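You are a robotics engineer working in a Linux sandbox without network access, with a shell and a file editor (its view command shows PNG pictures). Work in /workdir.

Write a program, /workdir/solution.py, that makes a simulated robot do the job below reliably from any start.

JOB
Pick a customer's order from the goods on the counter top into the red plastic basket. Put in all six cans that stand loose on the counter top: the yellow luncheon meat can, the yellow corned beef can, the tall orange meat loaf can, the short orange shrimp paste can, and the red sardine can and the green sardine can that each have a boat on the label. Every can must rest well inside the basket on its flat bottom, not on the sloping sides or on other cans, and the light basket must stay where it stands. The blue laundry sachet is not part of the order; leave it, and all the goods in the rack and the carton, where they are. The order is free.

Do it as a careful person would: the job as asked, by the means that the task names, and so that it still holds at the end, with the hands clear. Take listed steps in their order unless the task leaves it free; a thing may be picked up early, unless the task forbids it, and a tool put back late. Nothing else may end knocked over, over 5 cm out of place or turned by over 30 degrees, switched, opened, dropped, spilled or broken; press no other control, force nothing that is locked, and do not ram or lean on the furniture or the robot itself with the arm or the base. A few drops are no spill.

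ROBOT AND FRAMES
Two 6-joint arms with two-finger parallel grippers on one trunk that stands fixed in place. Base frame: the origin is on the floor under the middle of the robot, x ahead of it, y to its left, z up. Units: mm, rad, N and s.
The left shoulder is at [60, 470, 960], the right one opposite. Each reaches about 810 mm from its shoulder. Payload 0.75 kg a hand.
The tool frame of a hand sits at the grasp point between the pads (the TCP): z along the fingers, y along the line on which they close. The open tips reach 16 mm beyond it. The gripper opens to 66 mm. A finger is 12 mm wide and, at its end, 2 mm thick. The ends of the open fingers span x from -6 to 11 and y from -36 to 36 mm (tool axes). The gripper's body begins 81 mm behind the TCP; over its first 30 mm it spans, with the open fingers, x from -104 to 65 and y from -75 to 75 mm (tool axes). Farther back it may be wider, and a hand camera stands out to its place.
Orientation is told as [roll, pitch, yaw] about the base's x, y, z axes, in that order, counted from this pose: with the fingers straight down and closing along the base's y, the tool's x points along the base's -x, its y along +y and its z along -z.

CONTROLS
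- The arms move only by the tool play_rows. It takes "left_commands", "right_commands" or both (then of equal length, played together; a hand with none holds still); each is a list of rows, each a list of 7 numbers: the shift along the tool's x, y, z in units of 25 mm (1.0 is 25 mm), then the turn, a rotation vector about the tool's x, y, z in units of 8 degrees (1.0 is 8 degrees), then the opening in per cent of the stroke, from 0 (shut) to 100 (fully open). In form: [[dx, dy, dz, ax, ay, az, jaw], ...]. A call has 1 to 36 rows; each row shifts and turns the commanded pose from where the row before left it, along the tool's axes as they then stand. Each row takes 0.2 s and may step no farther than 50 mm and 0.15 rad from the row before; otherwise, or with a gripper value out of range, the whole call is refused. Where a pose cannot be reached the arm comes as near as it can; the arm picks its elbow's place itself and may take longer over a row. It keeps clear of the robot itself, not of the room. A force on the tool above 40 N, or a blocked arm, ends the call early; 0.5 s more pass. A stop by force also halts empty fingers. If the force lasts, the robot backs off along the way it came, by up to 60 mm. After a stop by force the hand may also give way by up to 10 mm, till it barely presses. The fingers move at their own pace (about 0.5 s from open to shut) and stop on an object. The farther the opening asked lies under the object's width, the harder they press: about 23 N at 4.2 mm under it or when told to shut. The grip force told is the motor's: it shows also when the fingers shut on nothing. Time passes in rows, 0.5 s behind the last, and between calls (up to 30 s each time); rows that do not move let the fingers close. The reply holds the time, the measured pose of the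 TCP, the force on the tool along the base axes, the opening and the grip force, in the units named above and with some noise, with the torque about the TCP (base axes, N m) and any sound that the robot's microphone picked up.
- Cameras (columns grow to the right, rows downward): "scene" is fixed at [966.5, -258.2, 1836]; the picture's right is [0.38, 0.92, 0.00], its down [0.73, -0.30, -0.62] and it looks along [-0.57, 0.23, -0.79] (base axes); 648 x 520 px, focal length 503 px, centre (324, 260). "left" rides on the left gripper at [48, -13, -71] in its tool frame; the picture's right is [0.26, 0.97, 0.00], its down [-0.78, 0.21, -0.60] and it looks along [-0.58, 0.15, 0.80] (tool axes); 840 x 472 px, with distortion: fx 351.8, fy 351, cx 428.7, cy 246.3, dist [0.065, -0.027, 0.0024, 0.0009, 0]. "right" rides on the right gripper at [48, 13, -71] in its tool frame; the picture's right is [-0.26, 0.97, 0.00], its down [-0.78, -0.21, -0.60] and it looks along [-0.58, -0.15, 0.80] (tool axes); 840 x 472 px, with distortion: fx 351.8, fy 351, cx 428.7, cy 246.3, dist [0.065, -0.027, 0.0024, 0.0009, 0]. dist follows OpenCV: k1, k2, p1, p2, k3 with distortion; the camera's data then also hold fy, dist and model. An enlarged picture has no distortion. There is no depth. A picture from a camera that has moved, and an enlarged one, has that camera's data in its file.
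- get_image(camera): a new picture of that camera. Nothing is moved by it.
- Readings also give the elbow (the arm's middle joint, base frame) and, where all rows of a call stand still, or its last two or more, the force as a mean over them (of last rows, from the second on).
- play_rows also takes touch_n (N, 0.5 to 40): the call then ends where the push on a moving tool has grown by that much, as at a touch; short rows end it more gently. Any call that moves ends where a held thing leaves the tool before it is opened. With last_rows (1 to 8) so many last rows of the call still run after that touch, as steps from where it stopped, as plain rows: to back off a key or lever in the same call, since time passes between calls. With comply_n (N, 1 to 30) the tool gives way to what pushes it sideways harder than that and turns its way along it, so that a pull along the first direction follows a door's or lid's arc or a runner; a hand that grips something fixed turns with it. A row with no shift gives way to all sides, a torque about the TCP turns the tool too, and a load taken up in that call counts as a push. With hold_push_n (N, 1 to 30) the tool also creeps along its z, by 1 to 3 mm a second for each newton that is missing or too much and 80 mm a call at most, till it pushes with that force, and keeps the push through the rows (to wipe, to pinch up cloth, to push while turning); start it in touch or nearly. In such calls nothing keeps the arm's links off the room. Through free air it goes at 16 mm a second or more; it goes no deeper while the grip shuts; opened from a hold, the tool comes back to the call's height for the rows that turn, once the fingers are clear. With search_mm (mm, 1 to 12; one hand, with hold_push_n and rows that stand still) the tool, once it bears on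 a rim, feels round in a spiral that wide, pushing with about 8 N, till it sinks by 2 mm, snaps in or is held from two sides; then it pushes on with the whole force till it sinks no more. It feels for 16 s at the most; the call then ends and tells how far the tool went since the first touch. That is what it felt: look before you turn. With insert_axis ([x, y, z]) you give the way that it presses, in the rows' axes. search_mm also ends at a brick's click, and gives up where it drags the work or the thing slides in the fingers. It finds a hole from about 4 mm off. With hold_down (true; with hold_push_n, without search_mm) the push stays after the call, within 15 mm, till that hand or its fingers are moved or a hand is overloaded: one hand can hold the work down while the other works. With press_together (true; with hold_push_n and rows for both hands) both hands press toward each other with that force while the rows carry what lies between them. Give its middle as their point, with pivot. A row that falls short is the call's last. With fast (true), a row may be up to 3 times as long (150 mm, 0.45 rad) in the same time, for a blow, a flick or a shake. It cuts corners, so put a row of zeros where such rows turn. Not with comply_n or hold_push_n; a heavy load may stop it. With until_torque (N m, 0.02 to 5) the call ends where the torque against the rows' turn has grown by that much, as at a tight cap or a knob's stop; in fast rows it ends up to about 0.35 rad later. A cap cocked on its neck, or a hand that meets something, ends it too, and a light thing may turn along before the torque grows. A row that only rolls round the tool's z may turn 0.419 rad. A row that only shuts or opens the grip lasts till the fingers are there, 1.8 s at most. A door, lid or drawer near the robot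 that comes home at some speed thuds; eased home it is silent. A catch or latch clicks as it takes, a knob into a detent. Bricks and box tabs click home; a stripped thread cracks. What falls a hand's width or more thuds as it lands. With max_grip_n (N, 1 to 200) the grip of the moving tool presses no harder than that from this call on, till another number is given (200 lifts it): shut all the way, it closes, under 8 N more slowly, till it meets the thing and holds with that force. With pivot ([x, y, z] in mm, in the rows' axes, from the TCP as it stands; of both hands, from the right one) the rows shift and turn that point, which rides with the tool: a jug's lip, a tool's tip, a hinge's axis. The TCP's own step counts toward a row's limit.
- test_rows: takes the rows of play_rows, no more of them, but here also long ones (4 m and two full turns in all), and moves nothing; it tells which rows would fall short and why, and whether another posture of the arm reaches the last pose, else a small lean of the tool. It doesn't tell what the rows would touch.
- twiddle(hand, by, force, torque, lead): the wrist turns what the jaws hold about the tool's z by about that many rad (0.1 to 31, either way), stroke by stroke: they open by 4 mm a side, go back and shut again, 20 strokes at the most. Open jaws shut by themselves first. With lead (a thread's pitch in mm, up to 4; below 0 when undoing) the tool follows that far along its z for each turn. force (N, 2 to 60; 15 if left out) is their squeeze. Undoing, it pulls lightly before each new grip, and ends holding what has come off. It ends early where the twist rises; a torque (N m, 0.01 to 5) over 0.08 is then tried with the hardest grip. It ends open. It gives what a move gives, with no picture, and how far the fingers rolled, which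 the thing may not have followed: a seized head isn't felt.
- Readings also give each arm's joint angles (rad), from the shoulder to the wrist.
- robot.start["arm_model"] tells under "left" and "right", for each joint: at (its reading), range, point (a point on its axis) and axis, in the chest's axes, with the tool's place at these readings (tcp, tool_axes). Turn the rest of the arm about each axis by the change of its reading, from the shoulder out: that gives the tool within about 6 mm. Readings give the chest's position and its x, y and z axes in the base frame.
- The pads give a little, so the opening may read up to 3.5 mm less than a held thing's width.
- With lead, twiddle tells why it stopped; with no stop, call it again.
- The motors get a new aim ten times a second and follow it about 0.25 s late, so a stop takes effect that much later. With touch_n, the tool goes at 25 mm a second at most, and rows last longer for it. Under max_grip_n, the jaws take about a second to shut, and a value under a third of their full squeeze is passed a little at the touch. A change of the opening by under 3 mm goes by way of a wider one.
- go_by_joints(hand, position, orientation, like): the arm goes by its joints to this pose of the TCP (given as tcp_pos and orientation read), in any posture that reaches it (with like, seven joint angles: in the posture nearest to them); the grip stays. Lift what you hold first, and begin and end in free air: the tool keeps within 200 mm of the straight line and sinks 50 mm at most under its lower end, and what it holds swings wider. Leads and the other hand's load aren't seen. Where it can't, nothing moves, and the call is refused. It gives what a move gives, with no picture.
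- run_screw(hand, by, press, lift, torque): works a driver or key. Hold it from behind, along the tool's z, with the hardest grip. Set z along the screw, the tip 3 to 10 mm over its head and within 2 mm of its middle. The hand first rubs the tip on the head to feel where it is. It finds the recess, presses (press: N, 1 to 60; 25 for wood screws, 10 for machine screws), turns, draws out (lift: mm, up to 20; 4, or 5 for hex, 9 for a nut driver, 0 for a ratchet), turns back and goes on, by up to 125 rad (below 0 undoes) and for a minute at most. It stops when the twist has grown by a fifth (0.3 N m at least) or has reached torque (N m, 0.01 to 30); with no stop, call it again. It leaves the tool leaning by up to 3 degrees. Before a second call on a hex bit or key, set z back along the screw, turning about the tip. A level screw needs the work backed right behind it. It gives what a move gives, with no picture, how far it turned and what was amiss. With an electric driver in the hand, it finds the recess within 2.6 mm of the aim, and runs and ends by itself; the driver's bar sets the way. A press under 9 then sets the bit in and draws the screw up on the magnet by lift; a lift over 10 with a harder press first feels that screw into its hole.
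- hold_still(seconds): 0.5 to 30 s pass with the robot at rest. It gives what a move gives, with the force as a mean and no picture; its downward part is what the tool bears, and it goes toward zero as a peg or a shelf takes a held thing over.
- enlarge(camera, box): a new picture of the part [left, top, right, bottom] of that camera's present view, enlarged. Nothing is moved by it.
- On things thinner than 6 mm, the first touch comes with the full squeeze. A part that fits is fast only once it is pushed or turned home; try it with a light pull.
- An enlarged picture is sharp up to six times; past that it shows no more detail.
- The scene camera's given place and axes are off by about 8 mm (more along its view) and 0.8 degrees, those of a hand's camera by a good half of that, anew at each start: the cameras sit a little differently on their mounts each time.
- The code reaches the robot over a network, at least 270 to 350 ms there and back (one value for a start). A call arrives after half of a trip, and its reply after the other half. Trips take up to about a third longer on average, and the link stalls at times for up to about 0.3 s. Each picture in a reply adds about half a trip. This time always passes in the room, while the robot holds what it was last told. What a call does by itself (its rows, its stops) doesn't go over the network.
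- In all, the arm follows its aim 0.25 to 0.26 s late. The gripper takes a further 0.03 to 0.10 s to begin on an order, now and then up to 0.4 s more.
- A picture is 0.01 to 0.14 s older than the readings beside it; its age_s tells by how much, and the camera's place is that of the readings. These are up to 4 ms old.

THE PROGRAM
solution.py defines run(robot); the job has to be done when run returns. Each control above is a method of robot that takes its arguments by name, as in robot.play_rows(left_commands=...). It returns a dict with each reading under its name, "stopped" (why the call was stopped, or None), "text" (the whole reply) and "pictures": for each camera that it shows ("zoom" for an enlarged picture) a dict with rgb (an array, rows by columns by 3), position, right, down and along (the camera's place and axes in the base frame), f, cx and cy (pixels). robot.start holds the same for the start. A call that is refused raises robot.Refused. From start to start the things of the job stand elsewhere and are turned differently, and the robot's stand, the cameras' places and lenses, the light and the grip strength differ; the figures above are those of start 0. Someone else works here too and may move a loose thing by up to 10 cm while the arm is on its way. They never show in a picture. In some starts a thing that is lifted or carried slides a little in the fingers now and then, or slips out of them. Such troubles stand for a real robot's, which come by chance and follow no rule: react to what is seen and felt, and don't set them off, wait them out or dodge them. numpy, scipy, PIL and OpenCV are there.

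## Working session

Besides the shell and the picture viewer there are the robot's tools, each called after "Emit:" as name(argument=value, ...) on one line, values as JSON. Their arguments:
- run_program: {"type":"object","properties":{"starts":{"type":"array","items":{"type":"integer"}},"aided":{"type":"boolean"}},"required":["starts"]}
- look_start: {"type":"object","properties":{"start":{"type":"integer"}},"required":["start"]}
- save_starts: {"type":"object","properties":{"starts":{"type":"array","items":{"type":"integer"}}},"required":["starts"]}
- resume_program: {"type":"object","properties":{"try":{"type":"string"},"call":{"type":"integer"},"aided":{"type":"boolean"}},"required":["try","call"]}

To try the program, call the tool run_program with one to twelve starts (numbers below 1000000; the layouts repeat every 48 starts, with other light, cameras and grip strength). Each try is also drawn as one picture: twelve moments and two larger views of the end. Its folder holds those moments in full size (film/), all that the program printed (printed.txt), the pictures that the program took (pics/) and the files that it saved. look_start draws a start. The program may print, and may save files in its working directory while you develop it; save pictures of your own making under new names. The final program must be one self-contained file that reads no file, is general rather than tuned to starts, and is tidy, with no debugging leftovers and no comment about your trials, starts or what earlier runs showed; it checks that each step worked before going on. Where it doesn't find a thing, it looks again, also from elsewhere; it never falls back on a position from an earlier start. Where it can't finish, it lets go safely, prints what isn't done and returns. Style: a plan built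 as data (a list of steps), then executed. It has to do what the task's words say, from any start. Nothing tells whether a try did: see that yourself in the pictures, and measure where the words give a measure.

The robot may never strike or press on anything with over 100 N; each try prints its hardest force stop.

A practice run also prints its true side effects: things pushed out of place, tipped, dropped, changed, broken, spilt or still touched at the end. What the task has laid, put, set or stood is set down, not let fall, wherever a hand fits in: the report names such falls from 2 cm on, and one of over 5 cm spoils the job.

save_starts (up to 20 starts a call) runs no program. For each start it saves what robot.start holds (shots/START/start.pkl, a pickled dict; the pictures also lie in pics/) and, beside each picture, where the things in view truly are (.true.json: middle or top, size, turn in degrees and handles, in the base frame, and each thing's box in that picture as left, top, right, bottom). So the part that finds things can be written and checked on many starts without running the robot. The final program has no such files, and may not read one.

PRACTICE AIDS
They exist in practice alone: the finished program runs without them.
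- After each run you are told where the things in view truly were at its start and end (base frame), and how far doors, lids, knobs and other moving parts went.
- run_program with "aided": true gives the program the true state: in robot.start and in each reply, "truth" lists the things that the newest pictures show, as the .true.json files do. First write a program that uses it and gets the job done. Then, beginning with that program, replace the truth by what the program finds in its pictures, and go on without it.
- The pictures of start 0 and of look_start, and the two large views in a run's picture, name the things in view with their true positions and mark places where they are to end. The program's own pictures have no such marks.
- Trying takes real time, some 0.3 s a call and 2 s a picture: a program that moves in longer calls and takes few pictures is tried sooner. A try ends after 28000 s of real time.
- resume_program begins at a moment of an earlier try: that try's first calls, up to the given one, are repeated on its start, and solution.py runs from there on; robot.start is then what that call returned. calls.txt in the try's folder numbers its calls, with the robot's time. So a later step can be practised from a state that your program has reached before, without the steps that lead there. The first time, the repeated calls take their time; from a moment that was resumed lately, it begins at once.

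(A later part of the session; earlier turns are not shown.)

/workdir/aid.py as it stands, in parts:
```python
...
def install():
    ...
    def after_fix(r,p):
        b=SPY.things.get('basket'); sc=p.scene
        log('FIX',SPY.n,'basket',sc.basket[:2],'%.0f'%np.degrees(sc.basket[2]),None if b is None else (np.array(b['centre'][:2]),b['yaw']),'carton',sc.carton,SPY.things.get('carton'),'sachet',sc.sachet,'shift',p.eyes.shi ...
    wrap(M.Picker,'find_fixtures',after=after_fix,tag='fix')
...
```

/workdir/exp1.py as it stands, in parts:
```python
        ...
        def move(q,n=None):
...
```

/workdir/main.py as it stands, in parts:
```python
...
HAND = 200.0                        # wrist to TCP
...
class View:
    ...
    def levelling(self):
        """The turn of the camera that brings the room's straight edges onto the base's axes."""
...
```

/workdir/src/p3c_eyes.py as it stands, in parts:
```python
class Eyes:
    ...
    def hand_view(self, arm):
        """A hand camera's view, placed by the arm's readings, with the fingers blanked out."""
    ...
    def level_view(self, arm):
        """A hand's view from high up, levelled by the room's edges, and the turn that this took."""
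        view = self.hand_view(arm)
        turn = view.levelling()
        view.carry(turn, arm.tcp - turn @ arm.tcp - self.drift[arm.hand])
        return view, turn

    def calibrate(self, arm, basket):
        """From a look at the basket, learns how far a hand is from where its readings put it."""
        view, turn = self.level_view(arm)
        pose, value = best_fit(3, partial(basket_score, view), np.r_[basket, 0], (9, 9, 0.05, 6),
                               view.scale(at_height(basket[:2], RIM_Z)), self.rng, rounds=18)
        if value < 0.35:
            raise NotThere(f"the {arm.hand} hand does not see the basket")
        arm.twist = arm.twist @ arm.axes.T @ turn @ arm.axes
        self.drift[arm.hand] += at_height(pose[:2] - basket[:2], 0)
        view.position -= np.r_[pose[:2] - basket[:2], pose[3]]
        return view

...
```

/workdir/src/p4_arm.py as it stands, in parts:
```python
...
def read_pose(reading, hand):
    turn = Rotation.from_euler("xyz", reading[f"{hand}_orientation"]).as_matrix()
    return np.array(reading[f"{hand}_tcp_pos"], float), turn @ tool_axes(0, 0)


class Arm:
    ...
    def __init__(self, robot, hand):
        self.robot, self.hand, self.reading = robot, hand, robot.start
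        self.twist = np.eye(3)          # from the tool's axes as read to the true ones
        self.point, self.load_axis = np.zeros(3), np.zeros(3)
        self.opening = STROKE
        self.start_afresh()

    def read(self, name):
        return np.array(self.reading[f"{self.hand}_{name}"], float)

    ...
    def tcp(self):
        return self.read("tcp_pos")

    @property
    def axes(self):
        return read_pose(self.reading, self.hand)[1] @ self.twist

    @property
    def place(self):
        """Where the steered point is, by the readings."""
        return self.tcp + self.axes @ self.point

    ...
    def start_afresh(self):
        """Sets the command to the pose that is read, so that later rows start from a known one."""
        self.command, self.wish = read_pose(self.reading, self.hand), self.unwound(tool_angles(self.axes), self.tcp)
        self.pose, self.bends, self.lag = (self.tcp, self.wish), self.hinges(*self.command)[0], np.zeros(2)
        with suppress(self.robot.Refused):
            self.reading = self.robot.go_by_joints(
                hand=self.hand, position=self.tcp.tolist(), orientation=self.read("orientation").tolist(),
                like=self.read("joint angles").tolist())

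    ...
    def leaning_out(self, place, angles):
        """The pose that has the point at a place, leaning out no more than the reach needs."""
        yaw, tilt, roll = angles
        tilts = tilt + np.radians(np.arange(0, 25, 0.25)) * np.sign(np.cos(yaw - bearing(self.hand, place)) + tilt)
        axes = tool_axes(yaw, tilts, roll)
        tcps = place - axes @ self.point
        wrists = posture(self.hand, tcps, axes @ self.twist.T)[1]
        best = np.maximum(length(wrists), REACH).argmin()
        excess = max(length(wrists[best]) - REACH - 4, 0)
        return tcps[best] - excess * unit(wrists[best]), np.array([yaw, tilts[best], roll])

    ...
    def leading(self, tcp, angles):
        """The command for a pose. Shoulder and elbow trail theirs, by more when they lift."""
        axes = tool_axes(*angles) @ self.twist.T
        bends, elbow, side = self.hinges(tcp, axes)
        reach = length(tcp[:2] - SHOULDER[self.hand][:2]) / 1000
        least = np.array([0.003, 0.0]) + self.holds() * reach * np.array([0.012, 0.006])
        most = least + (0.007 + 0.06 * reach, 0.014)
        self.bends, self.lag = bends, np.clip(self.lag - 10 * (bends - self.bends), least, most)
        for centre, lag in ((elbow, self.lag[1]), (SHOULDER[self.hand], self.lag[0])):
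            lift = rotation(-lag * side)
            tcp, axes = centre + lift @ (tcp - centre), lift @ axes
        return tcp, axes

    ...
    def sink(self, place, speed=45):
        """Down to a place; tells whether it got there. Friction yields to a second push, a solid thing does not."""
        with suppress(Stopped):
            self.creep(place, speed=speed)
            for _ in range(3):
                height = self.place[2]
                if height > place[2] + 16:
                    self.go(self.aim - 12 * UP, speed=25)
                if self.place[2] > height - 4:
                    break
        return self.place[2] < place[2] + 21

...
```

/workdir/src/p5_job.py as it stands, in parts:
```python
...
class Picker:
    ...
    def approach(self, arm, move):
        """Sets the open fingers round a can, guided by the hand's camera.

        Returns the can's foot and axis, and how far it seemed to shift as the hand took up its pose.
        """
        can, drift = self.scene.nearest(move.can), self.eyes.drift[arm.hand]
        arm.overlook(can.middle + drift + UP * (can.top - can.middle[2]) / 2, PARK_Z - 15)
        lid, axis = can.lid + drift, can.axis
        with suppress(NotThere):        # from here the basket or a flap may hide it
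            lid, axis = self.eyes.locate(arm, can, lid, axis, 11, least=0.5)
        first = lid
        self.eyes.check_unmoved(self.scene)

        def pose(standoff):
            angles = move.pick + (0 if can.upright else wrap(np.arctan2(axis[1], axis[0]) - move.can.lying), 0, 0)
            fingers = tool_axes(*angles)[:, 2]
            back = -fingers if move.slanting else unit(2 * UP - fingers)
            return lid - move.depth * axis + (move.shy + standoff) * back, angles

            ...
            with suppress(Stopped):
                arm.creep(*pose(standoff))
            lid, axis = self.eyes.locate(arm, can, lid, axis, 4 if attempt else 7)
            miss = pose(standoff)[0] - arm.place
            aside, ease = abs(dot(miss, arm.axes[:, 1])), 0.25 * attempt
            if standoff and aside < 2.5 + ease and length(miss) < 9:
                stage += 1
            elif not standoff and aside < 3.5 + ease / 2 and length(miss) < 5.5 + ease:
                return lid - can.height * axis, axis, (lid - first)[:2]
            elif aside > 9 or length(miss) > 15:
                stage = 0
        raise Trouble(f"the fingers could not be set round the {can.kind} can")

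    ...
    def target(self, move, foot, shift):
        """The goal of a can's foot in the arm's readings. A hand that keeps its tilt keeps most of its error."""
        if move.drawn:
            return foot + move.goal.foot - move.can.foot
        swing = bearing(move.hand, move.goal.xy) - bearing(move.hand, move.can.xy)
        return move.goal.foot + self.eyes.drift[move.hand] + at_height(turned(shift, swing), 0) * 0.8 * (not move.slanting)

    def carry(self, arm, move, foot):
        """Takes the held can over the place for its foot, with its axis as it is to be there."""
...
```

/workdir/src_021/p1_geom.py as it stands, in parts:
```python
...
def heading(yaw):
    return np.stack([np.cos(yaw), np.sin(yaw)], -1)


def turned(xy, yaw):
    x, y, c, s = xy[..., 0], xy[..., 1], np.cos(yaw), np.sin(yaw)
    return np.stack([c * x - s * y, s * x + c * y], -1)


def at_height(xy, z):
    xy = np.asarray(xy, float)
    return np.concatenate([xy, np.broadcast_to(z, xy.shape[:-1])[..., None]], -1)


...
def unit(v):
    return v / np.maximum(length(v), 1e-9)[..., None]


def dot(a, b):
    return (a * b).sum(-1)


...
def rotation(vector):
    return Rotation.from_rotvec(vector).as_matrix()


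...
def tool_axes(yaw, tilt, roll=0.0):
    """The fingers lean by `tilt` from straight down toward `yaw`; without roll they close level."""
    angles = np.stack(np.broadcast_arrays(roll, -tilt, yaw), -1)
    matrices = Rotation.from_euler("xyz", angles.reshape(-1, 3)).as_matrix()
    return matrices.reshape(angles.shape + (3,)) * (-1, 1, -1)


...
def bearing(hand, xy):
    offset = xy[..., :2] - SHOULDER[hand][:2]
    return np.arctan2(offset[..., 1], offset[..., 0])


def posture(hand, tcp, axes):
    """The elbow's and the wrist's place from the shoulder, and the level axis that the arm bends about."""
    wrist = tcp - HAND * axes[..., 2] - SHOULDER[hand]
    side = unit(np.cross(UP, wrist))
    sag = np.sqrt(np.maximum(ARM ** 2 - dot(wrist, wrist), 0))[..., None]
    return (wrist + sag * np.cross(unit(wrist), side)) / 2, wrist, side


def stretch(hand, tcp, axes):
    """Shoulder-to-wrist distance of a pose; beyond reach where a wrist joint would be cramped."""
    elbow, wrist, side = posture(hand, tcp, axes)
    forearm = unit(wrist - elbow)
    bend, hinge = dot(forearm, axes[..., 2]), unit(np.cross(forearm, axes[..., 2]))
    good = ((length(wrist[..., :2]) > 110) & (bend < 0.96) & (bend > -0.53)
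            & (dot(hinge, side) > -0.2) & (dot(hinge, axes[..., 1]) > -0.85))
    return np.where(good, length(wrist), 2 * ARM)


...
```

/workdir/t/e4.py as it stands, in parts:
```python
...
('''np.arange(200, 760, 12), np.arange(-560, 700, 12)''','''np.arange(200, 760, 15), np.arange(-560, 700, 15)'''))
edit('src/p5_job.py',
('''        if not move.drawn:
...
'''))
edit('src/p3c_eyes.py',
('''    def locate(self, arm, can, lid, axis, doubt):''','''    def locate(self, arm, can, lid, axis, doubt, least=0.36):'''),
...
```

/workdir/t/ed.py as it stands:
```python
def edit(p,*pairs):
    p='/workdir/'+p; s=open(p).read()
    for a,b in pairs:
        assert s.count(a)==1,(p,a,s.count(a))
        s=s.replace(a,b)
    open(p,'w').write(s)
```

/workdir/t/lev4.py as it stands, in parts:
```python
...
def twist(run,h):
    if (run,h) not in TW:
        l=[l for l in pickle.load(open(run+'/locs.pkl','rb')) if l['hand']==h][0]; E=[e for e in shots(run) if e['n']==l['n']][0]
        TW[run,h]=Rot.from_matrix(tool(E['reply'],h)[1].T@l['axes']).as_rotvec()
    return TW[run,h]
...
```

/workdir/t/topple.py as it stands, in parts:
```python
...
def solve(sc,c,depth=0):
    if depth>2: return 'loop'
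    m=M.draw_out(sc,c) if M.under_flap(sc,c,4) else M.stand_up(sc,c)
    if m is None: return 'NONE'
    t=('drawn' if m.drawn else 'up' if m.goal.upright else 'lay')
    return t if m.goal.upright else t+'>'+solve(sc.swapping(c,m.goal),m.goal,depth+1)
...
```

```bash
cd /workdir && cp -r src src_025 && cd t && cat > e1.py <<'E'
from ed import edit
edit('src/p1_geom.py',
('''def stretch(hand, tcp, axes):
    """Shoulder-to-wrist distance of a pose; beyond reach where a wrist joint would be cramped."""
''','''def wrist_axes(hand, tcp, axes):
    """The axes of the three wrist joints in a pose, one to a row."""
    elbow, wrist, _ = posture(hand, tcp, axes)
    return unit(np.array([wrist - elbow, np.cross(wrist - elbow, axes[:, 2]), axes[:, 2]]))


def flexed(hand, tcp, axes, angles):
    """The pose with the wrist joints turned further by some angles."""
    turn = np.linalg.multi_dot(rotation(wrist_axes(hand, tcp, axes) * angles[:, None]))
    return tcp + HAND * (turn @ axes - axes)[:, 2], turn @ axes


def stretch(hand, tcp, axes):
    """Shoulder-to-wrist distance of a pose; beyond reach where a wrist joint would be cramped."""
'''))
edit('src/p4_arm.py',
('''        self.twist = np.eye(3)          # from the tool's axes as read to the true ones
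''','''        self.offsets = np.zeros(3)      # how far the wrist joints truly stand from their readings
'''),
('''        return self.read("tcp_pos")
''','''        return flexed(self.hand, *read_pose(self.reading, self.hand), self.offsets)[0]
'''),
('''        return read_pose(self.reading, self.hand)[1] @ self.twist
''','''        return flexed(self.hand, *read_pose(self.reading, self.hand), self.offsets)[1]
'''),
('''position=self.tcp.tolist(), orientation''','''position=self.command[0].tolist(), orientation'''),
('''posture(self.hand, tcps, axes @ self.twist.T)[1]''','''posture(self.hand, tcps, axes)[1]'''),
('''        axes = tool_axes(*angles) @ self.twist.T
''','''        tcp, axes = flexed(self.hand, tcp, tool_axes(*angles), -self.offsets)
'''),
('place[2] + 21','place[2] + 19'))
edit('src/p3c_eyes.py',
('''        view = self.hand_view(arm)
        turn = view.levelling()
        view.carry(turn, arm.tcp - turn @ arm.tcp - self.drift[arm.hand])
''','''        view, wrist = self.hand_view(arm), arm.tcp - HAND * arm.axes[:, 2]
        turn = view.levelling()
        view.carry(turn, wrist - turn @ wrist - self.drift[arm.hand])
'''),
('''        arm.twist = arm.twist @ arm.axes.T @ turn @ arm.axes
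''','''        arm.offsets += np.linalg.solve(wrist_axes(arm.hand, arm.tcp, arm.axes).T, Rotation.from_matrix(turn).as_rotvec())
'''))
edit('src/p5_job.py',
('''        Returns the can's foot and axis, and how far it seemed to shift as the hand took up its pose.
''','''        Returns the can's foot and axis, and how far it seemed to shift sideways as the hand took up its pose.
'''),
('''axis, (lid - first)[:2]
''','''axis, dot(lid - first, across(arm.hand, lid))
'''),
('''        swing = bearing(move.hand, move.goal.xy) - bearing(move.hand, move.can.xy)
        return move.goal.foot + self.eyes.drift[move.hand] + at_height(turned(shift, swing), 0) * 0.8 * (not move.slanting)
''','''        kept = 0 if move.slanting else 0.75 * shift
        return move.goal.foot + self.eyes.drift[move.hand] + kept * across(move.hand, move.goal.xy)
'''))
edit('src/p1_geom.py',
('''def posture(''','''def across(hand, xy):
    """The level direction in which an arm swings past a place."""
    return at_height(heading(bearing(hand, xy) + np.pi / 2), 0)


def posture('''))
edit('aid.py',("[np.degrees(M.Rotation.from_matrix(a.twist).as_rotvec()) for a in p.arms.values()]","[np.degrees(a.offsets) for a in p.arms.values()]"))
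E
python e1.py; cd ..; grep -n "across" src/*.py; for s in 32 50; do grep -B12 -A3 'landed' runs/025_start$s/notes.txt | grep -v 'loc \|look_at\|PLAN' | cut -c1-200; done
```

```text
src/p1_geom.py:80:def across(hand, xy):
src/p1_geom.py:207:        across = length(points - can.middle - along[..., None] * can.axis)
src/p1_geom.py:208:        gap = np.minimum(gap, corner_gap(across - CAN_R, abs(along) - can.height / 2))
src/p2b_awkward.py:26:    """Ways to grip a can across, best first: (cost, hand, tilt to its axis, depth, shy, tool angles)."""
src/p3a_view.py:90:        across = heading(np.arctan2(*mean[rows, columns].T[::-1]) / 2)
src/p3a_view.py:91:        planes = unit(np.c_[across, -dot(across, np.c_[columns, rows])] @ self.lens @ self.axes)
src/p3a_view.py:205:        across, down = grid(np.linspace(-0.85, 0.85, 7), np.linspace(first, last, 5)).T
src/p3a_view.py:206:        return self.points(self.half * across, self.height * down)
src/p5_job.py:123:                return lid - can.height * axis, axis, dot(lid - first, across(arm.hand, lid))
src/p5_job.py:143:        return move.goal.foot + self.eyes.drift[move.hand] + kept * across(move.hand, move.goal.xy)
SURVEY 251 t626 cpu283 red[467, 344] e11; yellow[484, -43]P e2; orange[447, -414] e8; green[497, 198] e8; yellow[408, 191] e3; short[489, 24]P e8 | scores [0.94, 0.93, 0.91, 0.8, 0.79, 0.77]
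MOVE 251 t626 left yellow[408, 190] [-50.  28.   0.] -> yellow[458, 82]P [10. 28.  0.] depth 14.0 0.0  
## INJECT late [-21.6  28.8]
   shut 265 w 52.4 F [-0.4  2.5  6. ]
   load 267 clear 0.80 foot moved [-0.  -0.3 -0.9] axis [0.4 0.1 0. ]  err [-0.7  1.6  3. ] w 52.4 ('true-read', array([-0. , -0.7, -0.7]), 'tilt', 1)
   load 269 clear 0.73 foot moved [ 0.5 -0.  -4.8] axis [0.4 0.3 0.1] TAKEN err [-2.2 -0.   1.8] w 52.4 ('true-read', array([-7.2, -7.4,  5.5]), 'tilt', 13)
!! 274 Trouble: the yellow can landed on something.
   load 278 clear 0.74 foot moved [-2.3  1.8  0.2] axis [ 2.9 -2.2 -0.1]  err [ 0.7 -0.8  1.7] w 52.4 ('true-read', array([-0.3, -0.6, -0.4]), 'tilt', 4)
   load 280 clear 0.80 foot moved [-2.2  1.8  0.5] axis [ 2.6 -2.1 -0.1]  err [-1.3  0.4  1.7] w 52.4 ('true-read', array([-1.5, -1.7, -1.4]), 'tilt', 5)
   open 281 place [417.1 190.3 922.3] err [ 2.2 -1.7  8.5] F [ 2.4 -1.9 13.3]
## INJECT late [-45.  -11.6]
   shut 140 w 52.8 F [1.  0.5 7.5]
   load 142 clear 0.81 foot moved [-0.   0.3 -0.4] axis [ 0.  -0.2 -0. ]  err [-0.5 -1.2  1.2] w 52.8 ('true-read', array([-0.7, -0.4, -0.8]), 'tilt', 0)
   load 144 clear 0.77 foot moved [-0.2  0.5 -0.3] axis [ 0.2 -0.4 -0. ]  err [ 0.4 -3.   6.8] w 52.8 ('true-read', array([-3.1, -4.1, -0.8]), 'tilt', 7)
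   STOP 149 stopped in row 4 (right hand): the force on the tool passed its limit at 40 N (the readings are from after the stop); the commanded pose is now the measured one []
   STOP 151 stopped in row 6 (right hand): the force on the tool passed its limit at 40 N (the readings are from after the stop); the commanded pose is now the measured one []
   STOP 153 stopped in row 6 (right hand): the force on the tool passed its limit at 40 N (the readings are from after the stop); the commanded pose is now the measured one []
   STOP 156 stopped in row 3 (right hand): the force on the tool passed its limit at 40 N (the readings are from after the stop); the commanded pose is now the measured one []
   STOP 158 stopped in row 9 (right hand): the force on the tool passed its limit at 40 N (the readings are from after the stop); the commanded pose is now the measured one []
!! 159 Trouble: the green can landed on something.
   load 162 clear 0.33 foot moved [  2.2  -2.5 -10.4] axis [-1.4  1.6 -0. ]  err [-2.   0.7  0.9] w 53.7 ('true-read', array([-2.8, -0.7, 30.4]), 'tilt', 5)
   load 164 clear 0.46 foot moved [ 1.  -6.1 -4.9] axis [-2.4  4.5 -0.2]  err [-1.4  0.4  2.2] w 53.7 ('true-read', array([-3.5,  0.3, 30.2]), 'tilt', 5)
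   open 165 place [ 487.  -317.1  914.4] err [-0.3  0.4  1.9] F [3.5 2.5 5.8]
```

```bash
cd /workdir && ls && wc -l src/* && grep -n "across" src/*.py
```

```text
__pycache__
aid.py
build.sh
dev.py
exp1.py
exp2.py
kin.py
lib.py
main.py
mont.py
mot.py
pics
runs
shots
showlog.py
solution.py
src
src_021
src_025
src_old
start0
t
t1.py
t2.py
t3.py
t4.py
tplan.py
use.sh
v
vis.py
  164 src/p0_head.py
  211 src/p1_geom.py
  217 src/p2a_plan.py
  123 src/p2b_awkward.py
  226 src/p3a_view.py
  238 src/p3b_find.py
  107 src/p3c_eyes.py
  197 src/p4_arm.py
  251 src/p5_job.py
 1734 total
src/p1_geom.py:80:def across(hand, xy):
src/p1_geom.py:207:        across = length(points - can.middle - along[..., None] * can.axis)
src/p1_geom.py:208:        gap = np.minimum(gap, corner_gap(across - CAN_R, abs(along) - can.height / 2))
src/p2b_awkward.py:26:    """Ways to grip a can across, best first: (cost, hand, tilt to its axis, depth, shy, tool angles)."""
src/p3a_view.py:90:        across = heading(np.arctan2(*mean[rows, columns].T[::-1]) / 2)
src/p3a_view.py:91:        planes = unit(np.c_[across, -dot(across, np.c_[columns, rows])] @ self.lens @ self.axes)
src/p3a_view.py:205:        across, down = grid(np.linspace(-0.85, 0.85, 7), np.linspace(first, last, 5)).T
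src/p3a_view.py:206:        return self.points(self.half * across, self.height * down)
src/p5_job.py:123:                return lid - can.height * axis, axis, dot(lid - first, across(arm.hand, lid))
src/p5_job.py:143:        return move.goal.foot + self.eyes.drift[move.hand] + kept * across(move.hand, move.goal.xy)
```

```bash
cd /workdir && cat src/p0_head.py src/p1_geom.py
```

```text
"""Picks the six loose cans from the counter top into the red basket.

The counter is surveyed in pictures, a list of moves is planned from a model of
the arms and hands, and the moves are carried out one by one under the eye of
the hand cameras. The counter is surveyed again after every move; where it is
not as the plan expects, the rest is planned anew from what is seen.
"""
from collections import Counter
from contextlib import suppress
from dataclasses import dataclass, replace
from functools import lru_cache, partial
from itertools import product

import cv2
import numpy as np
from scipy.spatial import cKDTree
from scipy.spatial.transform import Rotation

# Sizes, in mm.
COUNTER_Z = 920.0
CAN_R = 27.0
TALL, SHORT = 87.5, 54.0
FLOOR_Z = COUNTER_Z + 3.0           # the basket's flat bottom
FLOOR_AXES = (123.0, 91.0)
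RIM_AXES = (134.3, 99.5)
RIM_R = 3.5
RIM_Z = COUNTER_Z + 86.0
HANDLE_AXES = (133.0, 95.0)         # the handle lies folded on one half of the rim
HANDLE_Z = RIM_Z + 8.0
CARTON_HALF = (95.0, 125.0)
CARTON_Z = COUNTER_Z + 103.0
SIDE_FLAP, FRONT_FLAP = 95.0, 36.0  # how far they stand out

SHOULDER = {"left": np.array([60.0, 470.0, 960.0]), "right": np.array([60.0, -470.0, 960.0])}
HANDS = tuple(SHOULDER)
ARM = 605.8                         # shoulder to wrist, stretched
REACH = 594.0                       # as far as it is stretched here
HAND = 200.0                        # wrist to TCP
STROKE = 66.0
GRIP_DEPTH = 14.0                   # of the TCP under the lid
CAMERA = np.array([48, 0, -71])     # in the tool frame
PARK_Z, LOOK_Z = 1120.0, 1165.0     # of the TCP
UP = np.array([0.0, 0.0, 1.0])

ORDER = ("yellow", "yellow", "orange", "short", "red", "green")


@dataclass(eq=False)
class Can:
    """A can on the counter or in the basket; if it lies, `lying` is the heading from foot to lid."""
    kind: str
    xy: np.ndarray
    in_basket: bool = False
    lying: float = None
    packed: bool = False            # set down on the basket's flat bottom
    ends_known: bool = False        # the pull tab has shown which end is the lid

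    @property
    def upright(self):
        return self.lying is None

    @property
    def colour(self):
        return "orange" if self.kind == "short" else self.kind

    @property
    def height(self):
        return SHORT if self.kind == "short" else TALL

    @property
    def ground(self):
        return FLOOR_Z if self.in_basket else COUNTER_Z

    @property
    def top(self):
        return self.ground + (self.height if self.upright else 2 * CAN_R)

    @property
    def middle(self):
        return at_height(self.xy, (self.ground + self.top) / 2)

    @property
    def axis(self):
        return UP if self.upright else at_height(heading(self.lying), 0)

    @property
    def lid(self):
        return self.middle + self.axis * self.height / 2

    @property
    def foot(self):
        return self.middle - self.axis * self.height / 2


@dataclass
class Scene:
    """What stands on the counter. The basket is (x, y, yaw); `bounds` outlines known counter.

    `snags` holds the hand, its place and its axes wherever a move has gone wrong.
    """
    basket: np.ndarray
    cans: list
    carton: np.ndarray = None
    sachet: np.ndarray = None
    bounds: np.ndarray = None
    snags: tuple = ()

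    def nearest(self, can):
        return min(self.cans, key=lambda other: length(other.xy - can.xy))

    def swapping(self, can, *others):
        """The scene without a can, or with another in its stead."""
        gone = self.nearest(can)
        return replace(self, cans=[other for other in self.cans if other is not gone] + list(others))

    def matches(self, other):
        return (len(self.cans) == len(other.cans) and (self.basket == other.basket).all()
                and all(length(other.nearest(can).lid - can.lid) < 5 for can in self.cans))


def lacking(cans):
    """The kinds in the order that some cans do not make up."""
    return list((Counter(ORDER) - Counter(can.kind for can in cans)).elements())


@dataclass
class Move:
    """One step of the plan: a hand takes a can and sets it down as `goal`.

    `pick` and `place` are the hand's yaw, tilt and roll. The TCP goes `depth` under the lid and
    stays `shy` of the can's axis. The hand comes from above, or, if `slanting`, along its fingers.
    A can that is `drawn` stays on the counter all the way.
    """
    hand: str
    can: Can
    pick: np.ndarray
    goal: Can
    place: np.ndarray
    depth: float = GRIP_DEPTH
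    shy: float = 0.0
    slanting: bool = False
    drawn: bool = False


class Trouble(Exception):
    """A step did not go as planned."""


class Stopped(Trouble):
    """An arm did not get to the end of a move."""


class NotThere(Trouble):
    """A thing is not where it was taken to be."""


def persist(action, *arguments):
    """Does something, with two more tries where it runs into trouble."""
    for _ in range(2):
        with suppress(Trouble):
            return action(*arguments)
    return action(*arguments)


# ---------------------------------------------------------------- geometry

def heading(yaw):
    return np.stack([np.cos(yaw), np.sin(yaw)], -1)


def turned(xy, yaw):
    x, y, c, s = xy[..., 0], xy[..., 1], np.cos(yaw), np.sin(yaw)
    return np.stack([c * x - s * y, s * x + c * y], -1)


def at_height(xy, z):
    xy = np.asarray(xy, float)
    return np.concatenate([xy, np.broadcast_to(z, xy.shape[:-1])[..., None]], -1)


def length(v):
    return np.linalg.norm(v, axis=-1)


def unit(v):
    return v / np.maximum(length(v), 1e-9)[..., None]


def dot(a, b):
    return (a * b).sum(-1)


def wrap(angle):
    return (angle + np.pi) % (2 * np.pi) - np.pi


def rotation(vector):
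    return Rotation.from_rotvec(vector).as_matrix()


def turning(a, b):
    """The least rotation that takes one direction to another."""
    return rotation(unit(np.cross(a, b)) * np.arccos(np.clip(dot(a, b), -1, 1))[..., None])


def grid(*ranges):
    """All combinations of some ranges, one to a row."""
    return np.stack(np.meshgrid(*ranges, indexing="ij"), -1).reshape(-1, len(ranges)).astype(float)


def line(a, b, count):
    share = np.linspace(0, 1, count)[:, None]
    return np.asarray(a)[..., None, :] * (1 - share) + np.asarray(b)[..., None, :] * share


def oval(pose, axes, count):
    """Points round an oval at (x, y) or (x, y, yaw)."""
    ring = heading(np.linspace(0, 2 * np.pi, count, endpoint=False)) * axes
    return pose[..., None, :2] + turned(ring, pose[..., 2:3].sum(-1, keepdims=True))


def depth_inside(pose, axes, xy):
    """How far points lie inside an oval (negative outside)."""
    local = turned(xy - pose[:2], -pose[2]) / axes
    return np.sign(1 - length(local)) * cKDTree(oval(pose, axes, 180)).query(xy)[0]


def tool_axes(yaw, tilt, roll=0.0):
    """The fingers lean by `tilt` from straight down toward `yaw`; without roll they close level."""
    angles = np.stack(np.broadcast_arrays(roll, -tilt, yaw), -1)
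    matrices = Rotation.from_euler("xyz", angles.reshape(-1, 3)).as_matrix()
    return matrices.reshape(angles.shape + (3,)) * (-1, 1, -1)


def tool_angles(axes):
    return Rotation.from_matrix(axes * (-1, 1, -1)).as_euler("xyz")[..., ::-1] * (1, -1, 1)


def bearing(hand, xy):
    offset = xy[..., :2] - SHOULDER[hand][:2]
    return np.arctan2(offset[..., 1], offset[..., 0])


def across(hand, xy):
    """The level direction in which an arm swings past a place."""
    return at_height(heading(bearing(hand, xy) + np.pi / 2), 0)


def posture(hand, tcp, axes):
    """The elbow's and the wrist's place from the shoulder, and the level axis that the arm bends about."""
    wrist = tcp - HAND * axes[..., 2] - SHOULDER[hand]
    side = unit(np.cross(UP, wrist))
    sag = np.sqrt(np.maximum(ARM ** 2 - dot(wrist, wrist), 0))[..., None]
    return (wrist + sag * np.cross(unit(wrist), side)) / 2, wrist, side


def wrist_axes(hand, tcp, axes):
    """The axes of the three wrist joints in a pose, one to a row."""
    elbow, wrist, _ = posture(hand, tcp, axes)
    return unit(np.array([wrist - elbow, np.cross(wrist - elbow, axes[:, 2]), axes[:, 2]]))


def flexed(hand, tcp, axes, angles):
    """The pose with the wrist joints turned further by some angles."""
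    turn = np.linalg.multi_dot(rotation(wrist_axes(hand, tcp, axes) * angles[:, None]))
    return tcp + HAND * (turn @ axes - axes)[:, 2], turn @ axes


def stretch(hand, tcp, axes):
    """Shoulder-to-wrist distance of a pose; beyond reach where a wrist joint would be cramped."""
    elbow, wrist, side = posture(hand, tcp, axes)
    forearm = unit(wrist - elbow)
    bend, hinge = dot(forearm, axes[..., 2]), unit(np.cross(forearm, axes[..., 2]))
    good = ((length(wrist[..., :2]) > 110) & (bend < 0.96) & (bend > -0.53)
            & (dot(hinge, side) > -0.2) & (dot(hinge, axes[..., 1]) > -0.85))
    return np.where(good, length(wrist), 2 * ARM)


@lru_cache(None)
def hand_points(opening, spacing):
    """Points on the skin of a hand, in its tool frame."""
    boxes = [((-55, -75, -110), (25, 75, -81)),         # body
             ((40, -27, -90), (65, 27, -66)),           # camera, of either hand
             ((-104, -25, -140), (-55, 25, -88)),       # block on the far side
             ((-35, -35, -235), (35, 35, -110))]        # wrist
    for z, side in product(np.arange(16, -81, -spacing), (-1, 1)):
        grown = min((16 - z) / 66, 1)
        boxes.append(((-6 - 18 * grown, side * opening / 2, z),
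                      (11 + 16 * grown, side * (opening / 2 + 2.5 + 22 * grown), z)))
    skins = []
    for low, high in boxes:
        points = grid(*(np.linspace(a, b, int(np.ceil(abs(b - a) / spacing)) + 1) for a, b in zip(low, high)))
        skins.append(points[((points == low) | (points == high)).any(1)])
    return np.vstack(skins)


GAP_CELL, GAP_HALF = 2.0, 120


@lru_cache(None)
def underside(tilt, opening):
    """Height of a hand's underside over the TCP, as a map seen from above."""
    points = hand_points(opening, 1.4) @ tool_axes(0, tilt).T
    cell = np.clip(np.rint(points[:, :2] / GAP_CELL).astype(int) + GAP_HALF, 0, 2 * GAP_HALF)
    heights = np.full((2 * GAP_HALF + 1,) * 2, 1e3)
    np.minimum.at(heights, tuple(cell.T), points[:, 2])
    return heights


@lru_cache(None)
def gap_table(tilt, opening, radius, rise):
    """Gap between a hand and a post whose top is `rise` over the TCP, by the post's place.

    Parts far from the TCP count as larger, since the hand's lean is not known well.
    """
    heights = underside(tilt, opening)
    table = np.full(heights.shape, 60.0, np.float32)
    for above in range(-24, 41, 2):
        solid = (heights <= rise + above).astype(np.uint8)
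        if solid.any():
            outside, inside = (cv2.distanceTransform(m, cv2.DIST_L2, 5) for m in (1 - solid, solid))
            aside = (outside - np.maximum(inside - 1, 0)) * GAP_CELL - radius
            table = np.minimum(table, corner_gap(aside, above))
    far = length(np.moveaxis(np.indices(table.shape), 0, -1) - GAP_HALF) * GAP_CELL
    return table - (0.05 * np.maximum(far - radius - 40, 0)).astype(np.float32)


def corner_gap(a, b):
    """Distance from a solid's corner, given the distances from its two faces."""
    return np.hypot(np.maximum(a, 0), np.maximum(b, 0)) + np.minimum(np.maximum(a, b), 0)


def hand_gap(xy, z, yaw, tilt, opening, posts, radius, top):
    """Smallest gap between a hand that comes down to (xy, z) and a set of like posts."""
    table = gap_table(float(tilt), opening, radius, round(top - z))
    local = turned((posts - xy[..., None, :]).astype(np.float32), np.float32(-yaw))
    cell = np.clip(np.rint(local / GAP_CELL).astype(int) + GAP_HALF, 0, 2 * GAP_HALF)
    return table[cell[..., 0], cell[..., 1]].min(-1)


def carton_posts(carton):
    """The outline of the carton with its open flaps, seen from above."""
    x, y = CARTON_HALF
    half = np.array([(x, y + SIDE_FLAP), (-x, y + SIDE_FLAP), (-x, y), (-x - FRONT_FLAP, y)])
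    corners = np.vstack([half, half[::-1] * (1, -1)])
    return carton + np.vstack([np.linspace(a, b, int(length(b - a) / 8) + 2) for a, b in zip(corners, corners[1:])])


def carton_gap(carton, points):
    """Distance of points from the carton: its box with the hanging front flap, and its side flaps.

    These are about level, and give a little to a push from below.
    """
    (x, y), (dx, dy, z) = CARTON_HALF, np.moveaxis(points - at_height(carton, CARTON_Z), -1, 0)
    box = corner_gap(corner_gap(abs(dx + FRONT_FLAP / 2) - x - FRONT_FLAP / 2, abs(dy) - y), z)
    flaps = corner_gap(corner_gap(abs(dx) - x, abs(dy) - y - SIDE_FLAP), abs(z - 4) - 8)
    return np.minimum(box, flaps)


def clearance(scene, points):
    """Distance of points from the basket, the carton and the cans."""
    z = points[..., 2]
    axes = np.add(FLOOR_AXES, np.clip((z[..., None] - FLOOR_Z) / (RIM_Z - FLOOR_Z), 0, 1) * np.subtract(RIM_AXES, FLOOR_AXES))
    local = turned(points[..., :2] - scene.basket[:2], -scene.basket[2]) / axes
    wall = (length(local) - 1) / np.maximum(length(unit(local) / axes), 1e-3)
    gap = corner_gap(abs(wall) - RIM_R, z - HANDLE_Z)
    if scene.carton is not None:
        gap = np.minimum(gap, carton_gap(scene.carton, points))
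    for can in scene.cans:
        along = dot(points - can.middle, can.axis)
        across = length(points - can.middle - along[..., None] * can.axis)
        gap = np.minimum(gap, corner_gap(across - CAN_R, abs(along) - can.height / 2))
    return gap
```

```bash
cd /workdir && cat src/p5_job.py
```

```text
# ---------------------------------------------------------------- the job

LOOKOUTS = grid((380, 600), (50, 300, -200, 550, -450))
MOST_MOVES = 24


class Picker:
    def __init__(self, robot):
        self.rng = np.random.default_rng(0)
        self.arms = {hand: Arm(robot, hand) for hand in HANDS}
        self.eyes = Eyes(robot, self.arms, self.rng)
        self.scene = None
        self.phantoms = []          # cans that the scene camera seemed to show and a hand did not find
        self.lost = 0               # how many cans a whole look round did not find

    def look_at(self, xy, hand=None):
        """A hand's view of a place from high up; the hand is parked again."""
        arm = self.arms[hand or min(HANDS, key=lambda hand: length(xy - SHOULDER[hand][:2]))]
        try:
            arm.overlook(at_height(xy, RIM_Z), LOOK_Z)
            if self.scene and length(xy - self.scene.basket[:2]) < 1:
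                return self.eyes.calibrate(arm, self.scene.basket)
            return self.eyes.level_view(arm)[0]
        finally:
            arm.park()

    def find_fixtures(self):
        """Finds the basket, the carton and the sachet, and matches both hands to the scene camera."""
        self.scene, view = None, self.eyes.scene_view()
        pose = find_basket(view, 12, self.rng)
        if pose is not None:
            self.eyes.shift[2] -= pose[3]
            view.position[2] -= pose[3]
        for xy in LOOKOUTS:
            if pose is None:
                pose = find_basket(self.look_at(xy), 5, self.rng)
        if pose is None:
            raise Trouble("the basket was not found")
        self.scene = Scene(pose[:3], [])
        views = [view] + [self.look_at(pose[:2], hand) for hand in HANDS]
        self.eyes.check_unmoved(self.scene)
        common = np.mean(list(self.eyes.drift.values()), 0)
        for place in (self.eyes.shift, *(view.position for view in views)):
            place += common
        self.eyes.drift = {hand: drift - common for hand, drift in self.eyes.drift.items()}
        self.scene = Scene(pose[:3] + common, [], find_carton(views, self.rng), find_sachet(view))

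    def search(self, view, sightings, phantoms=()):
        """Adds what a view shows of the cans that have not been seen for sure."""
        for finder in (known_cans, standing_cans, lying_cans):
            sure = choose(sightings, SURE)
            kinds = set(lacking(old.can for old in sure))
            for new in finder(view, self.scene, kinds, self.rng) if kinds else ():
                if not any(new.clashes(old) for old in sure) and all(length(new.can.lid - can.lid) > 20 for can in phantoms):
                    new.score += 0.08 * len({id(old.view) for old in sightings if old.bears_out(new)})
                    sightings.append(new)

    def leads(self, sightings):
        """Places worth a closer look, the likeliest first.

        The whole counter is looked over when a can goes missing, and again when all others are packed.
        """
        sure, seen = choose(sightings, SURE), choose(sightings, SEEN)
        kinds = lacking(old.can for old in sure)
        cans = [can for can in self.scene.cans + self.phantoms if can.kind in kinds
                and all(length(can.xy - old.can.xy) > CAN_R for old in sure)]
        cans += [new.can for new in choose(sightings, GLIMPSED)[len(sure):]]
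        places = [self.scene.basket[:2] if can.in_basket else can.xy for can in cans]
        given_up = 0 if all(old.can.packed for old in seen) else self.lost
        return places + [self.scene.basket[:2], *LOOKOUTS] * (len(seen) + given_up < len(ORDER))

    def survey(self):
        """Brings the scene up to date. Where the scene camera leaves doubt, the hands look too."""
        view, sightings, visited = self.eyes.scene_view(), [], []
        self.scene = self.eyes.follow_basket(view, self.scene, 5)
        self.search(view, sightings, self.phantoms)
        while len(visited) < 16:
            places = [xy for xy in self.leads(sightings) if all(length(xy - old) > 45 for old in visited)]
            if not places:
                break
            visited.append(places[0])
            with suppress(Trouble):
                self.search(self.look_at(places[0]), sightings)
        cans = [new.can for new in choose(sightings, SEEN)]
        self.scene, self.lost = replace(self.scene, cans=cans), len(lacking(cans))
        if self.scene.bounds is None:
            self.scene.bounds = known_counter(self.scene)

    def approach(self, arm, move):
        """Sets the open fingers round a can, guided by the hand's camera.

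        Returns the can's foot and axis, and how far it seemed to shift sideways as the hand took up its pose.
        """
        can, drift = self.scene.nearest(move.can), self.eyes.drift[arm.hand]
        arm.overlook(can.middle + drift + UP * (can.top - can.middle[2]) / 2, PARK_Z - 15)
        lid, axis = can.lid + drift, can.axis
        with suppress(NotThere):        # from here the basket or a flap may hide it
            lid, axis = self.eyes.locate(arm, can, lid, axis, 11, least=0.5)
        first = lid
        self.eyes.check_unmoved(self.scene)

        def pose(standoff):
            angles = move.pick + (0 if can.upright else wrap(np.arctan2(axis[1], axis[0]) - move.can.lying), 0, 0)
            fingers = tool_axes(*angles)[:, 2]
            back = -fingers if move.slanting else unit(2 * UP - fingers)
            return lid - move.depth * axis + (move.shy + standoff) * back, angles

        entry, angles = pose(90 if move.slanting else 70)
        arm.go(at_height(entry[:2], max(entry[2], arm.clear_z(angles))), angles, speed=120)
        if entry[2] < arm.aim[2] - 3:
            arm.go(entry, speed=80)
        standoffs, stage = (56, 27, 0) if move.slanting else (45, 0), 0
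        for attempt in range(10):
            standoff = standoffs[stage]
            with suppress(Stopped):
                arm.creep(*pose(standoff))
            lid, axis = self.eyes.locate(arm, can, lid, axis, 4 if attempt else 7)
            miss = pose(standoff)[0] - arm.place
            aside, ease = abs(dot(miss, arm.axes[:, 1])), 0.25 * attempt
            if standoff and aside < 2.5 + ease and length(miss) < 9:
                stage += 1
            elif not standoff and aside < 3.5 + ease / 2 and length(miss) < 5.5 + ease:
                return lid - can.height * axis, axis, dot(lid - first, across(arm.hand, lid))
            elif aside > 9 or length(miss) > 15:
                stage = 0
        raise Trouble(f"the fingers could not be set round the {can.kind} can")

    def take(self, arm, move, foot, axis):
        arm.grip(0)
        if not arm.holds() or arm.read("grip_width") < 2 * CAN_R - 4:
            arm.grip(STROKE)
            raise Trouble(f"the fingers missed the {move.can.kind} can")
        arm.bear(foot, axis)
        if not move.drawn:
            arm.rise(arm.clear_z(arm.wish))
            self.eyes.follow_load(arm, move.can)

    def target(self, move, foot, shift):
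        """The goal of a can's foot in the arm's readings. A hand that keeps its tilt keeps most of its error."""
        if move.drawn:
            return foot + move.goal.foot - move.can.foot
        kept = 0 if move.slanting else 0.75 * shift
        return move.goal.foot + self.eyes.drift[move.hand] + kept * across(move.hand, move.goal.xy)

    def carry(self, arm, move, foot):
        """Takes the held can over the place for its foot, with its axis as it is to be there."""
        if move.drawn:
            arm.creep(at_height(foot[:2], arm.aim[2]), speed=30)
            return
        axes = tool_axes(*move.place)
        angles = tool_angles(turning(axes @ arm.load_axis, move.goal.axis) @ axes)
        z = max(arm.clear_z(arm.wish), arm.clear_z(angles))
        arm.rise(z)
        arm.go(at_height(foot[:2], z), angles, speed=110)
        self.eyes.follow_load(arm, move.can)

    def lower(self, arm, move, foot):
        """Sets the held can down and opens; returns the can as it then stands."""
        goal = move.goal
        if not move.drawn:
            if not all(arm.sink(foot + height * UP) for height in ((96, 66, 16) if goal.in_basket else (16,))):
                raise Trouble(f"the {goal.kind} can landed on something")
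            self.eyes.follow_load(arm, goal)
        if not arm.sink(foot - (2 if move.drawn else 6) * UP, speed=25):
            raise Trouble(f"the {goal.kind} can did not come down")
        standing = replace(goal, xy=goal.xy + (arm.place - foot)[:2])
        arm.grip(RELEASE if goal.in_basket else STROKE)
        return standing

    def withdraw(self, arm, move):
        """Takes the open hand back the way it came, and parks it."""
        if move.slanting and arm.tcp[2] < arm.clear_z(arm.wish) - 10:
            with suppress(Stopped):
                arm.go(arm.aim - 80 * arm.axes[:, 2], speed=60)
        persist(arm.rise, arm.clear_z(arm.wish) + 10)
        arm.opening = STROKE
        arm.park()

    def put_back(self, arm, move, foot):
        """Sets down a can that cannot go to its goal: where it came from, on a free spot, or right below."""
        spots = sorted(open_spots(self.scene.swapping(move.can), 8), key=lambda xy: length(xy - move.can.xy))
        goals = [move.can] + [replace(move.can, xy=xy, in_basket=False) for xy in spots[:2]]
        for goal in (goal for goal in goals if arm.holds() and not move.drawn):
            back, place = replace(move, goal=goal, place=move.pick), foot + goal.foot - move.can.foot
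            with suppress(Trouble):
                self.carry(arm, back, place)
                return self.lower(arm, back, place)
        with suppress(Trouble):
            if arm.holds():
                arm.sink(at_height(arm.aim[:2], foot[2]), speed=25)
        return None

    def carry_out(self, move):
        """Does one move of the plan and notes where its can then is; tells whether it went as planned."""
        arm, can, foot, done = self.arms[move.hand], self.scene.nearest(move.can), None, False
        try:
            foot, axis, shift = self.approach(arm, move)
            self.take(arm, move, foot, axis)
            target = self.target(move, foot, shift)
            self.carry(arm, move, target)
            self.eyes.check_unmoved(self.scene.swapping(can))
            can, done = self.lower(arm, move, target), True
        except Trouble as trouble:
            print(f"Trouble: {trouble}.")
            if isinstance(trouble, NotThere):
                self.phantoms.append(can)
            if arm.opening or arm.holds():
                where, angles = (move.can, move.pick) if arm.opening else (move.goal, move.place)
                self.scene.snags += ((arm.hand, (where.lid - move.depth * where.axis)[:2], tool_axes(*angles)),)
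            if arm.holds():
                can = self.put_back(arm, move, foot) or can
            if not arm.opening:
                can = replace(can, xy=arm.place[:2], in_basket=False)
                arm.grip(STROKE)
        self.scene = self.scene.swapping(move.can, can)
        self.withdraw(arm, move)
        return done

    def work(self):
        for arm in self.arms.values():
            arm.park()
        persist(self.find_fixtures)
        self.survey()
        plan, foreseen = [], None
        for _ in range(MOST_MOVES):
            if not plan or not self.scene.matches(foreseen):
                plan, foreseen = make_plan(self.scene, self.rng), self.scene
            if not plan:
                break
            move = plan.pop(0)
            if self.carry_out(move):
                foreseen = foreseen.swapping(move.can, move.goal)
            else:
                plan = []
            self.survey()

    def report(self):
        cans = self.scene.cans if self.scene else []
        for kind in lacking(cans):
            print(f"Not done: the {kind} can was not found.")
        for can in (can for can in cans if not can.packed):
            print(f"Not done: the {can.kind} can could not be stood in the basket.")


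def run(robot):
    picker = Picker(robot)
    try:
        picker.work()
    except Trouble as trouble:
        print(f"Given up: {trouble}.")
    picker.report()
```

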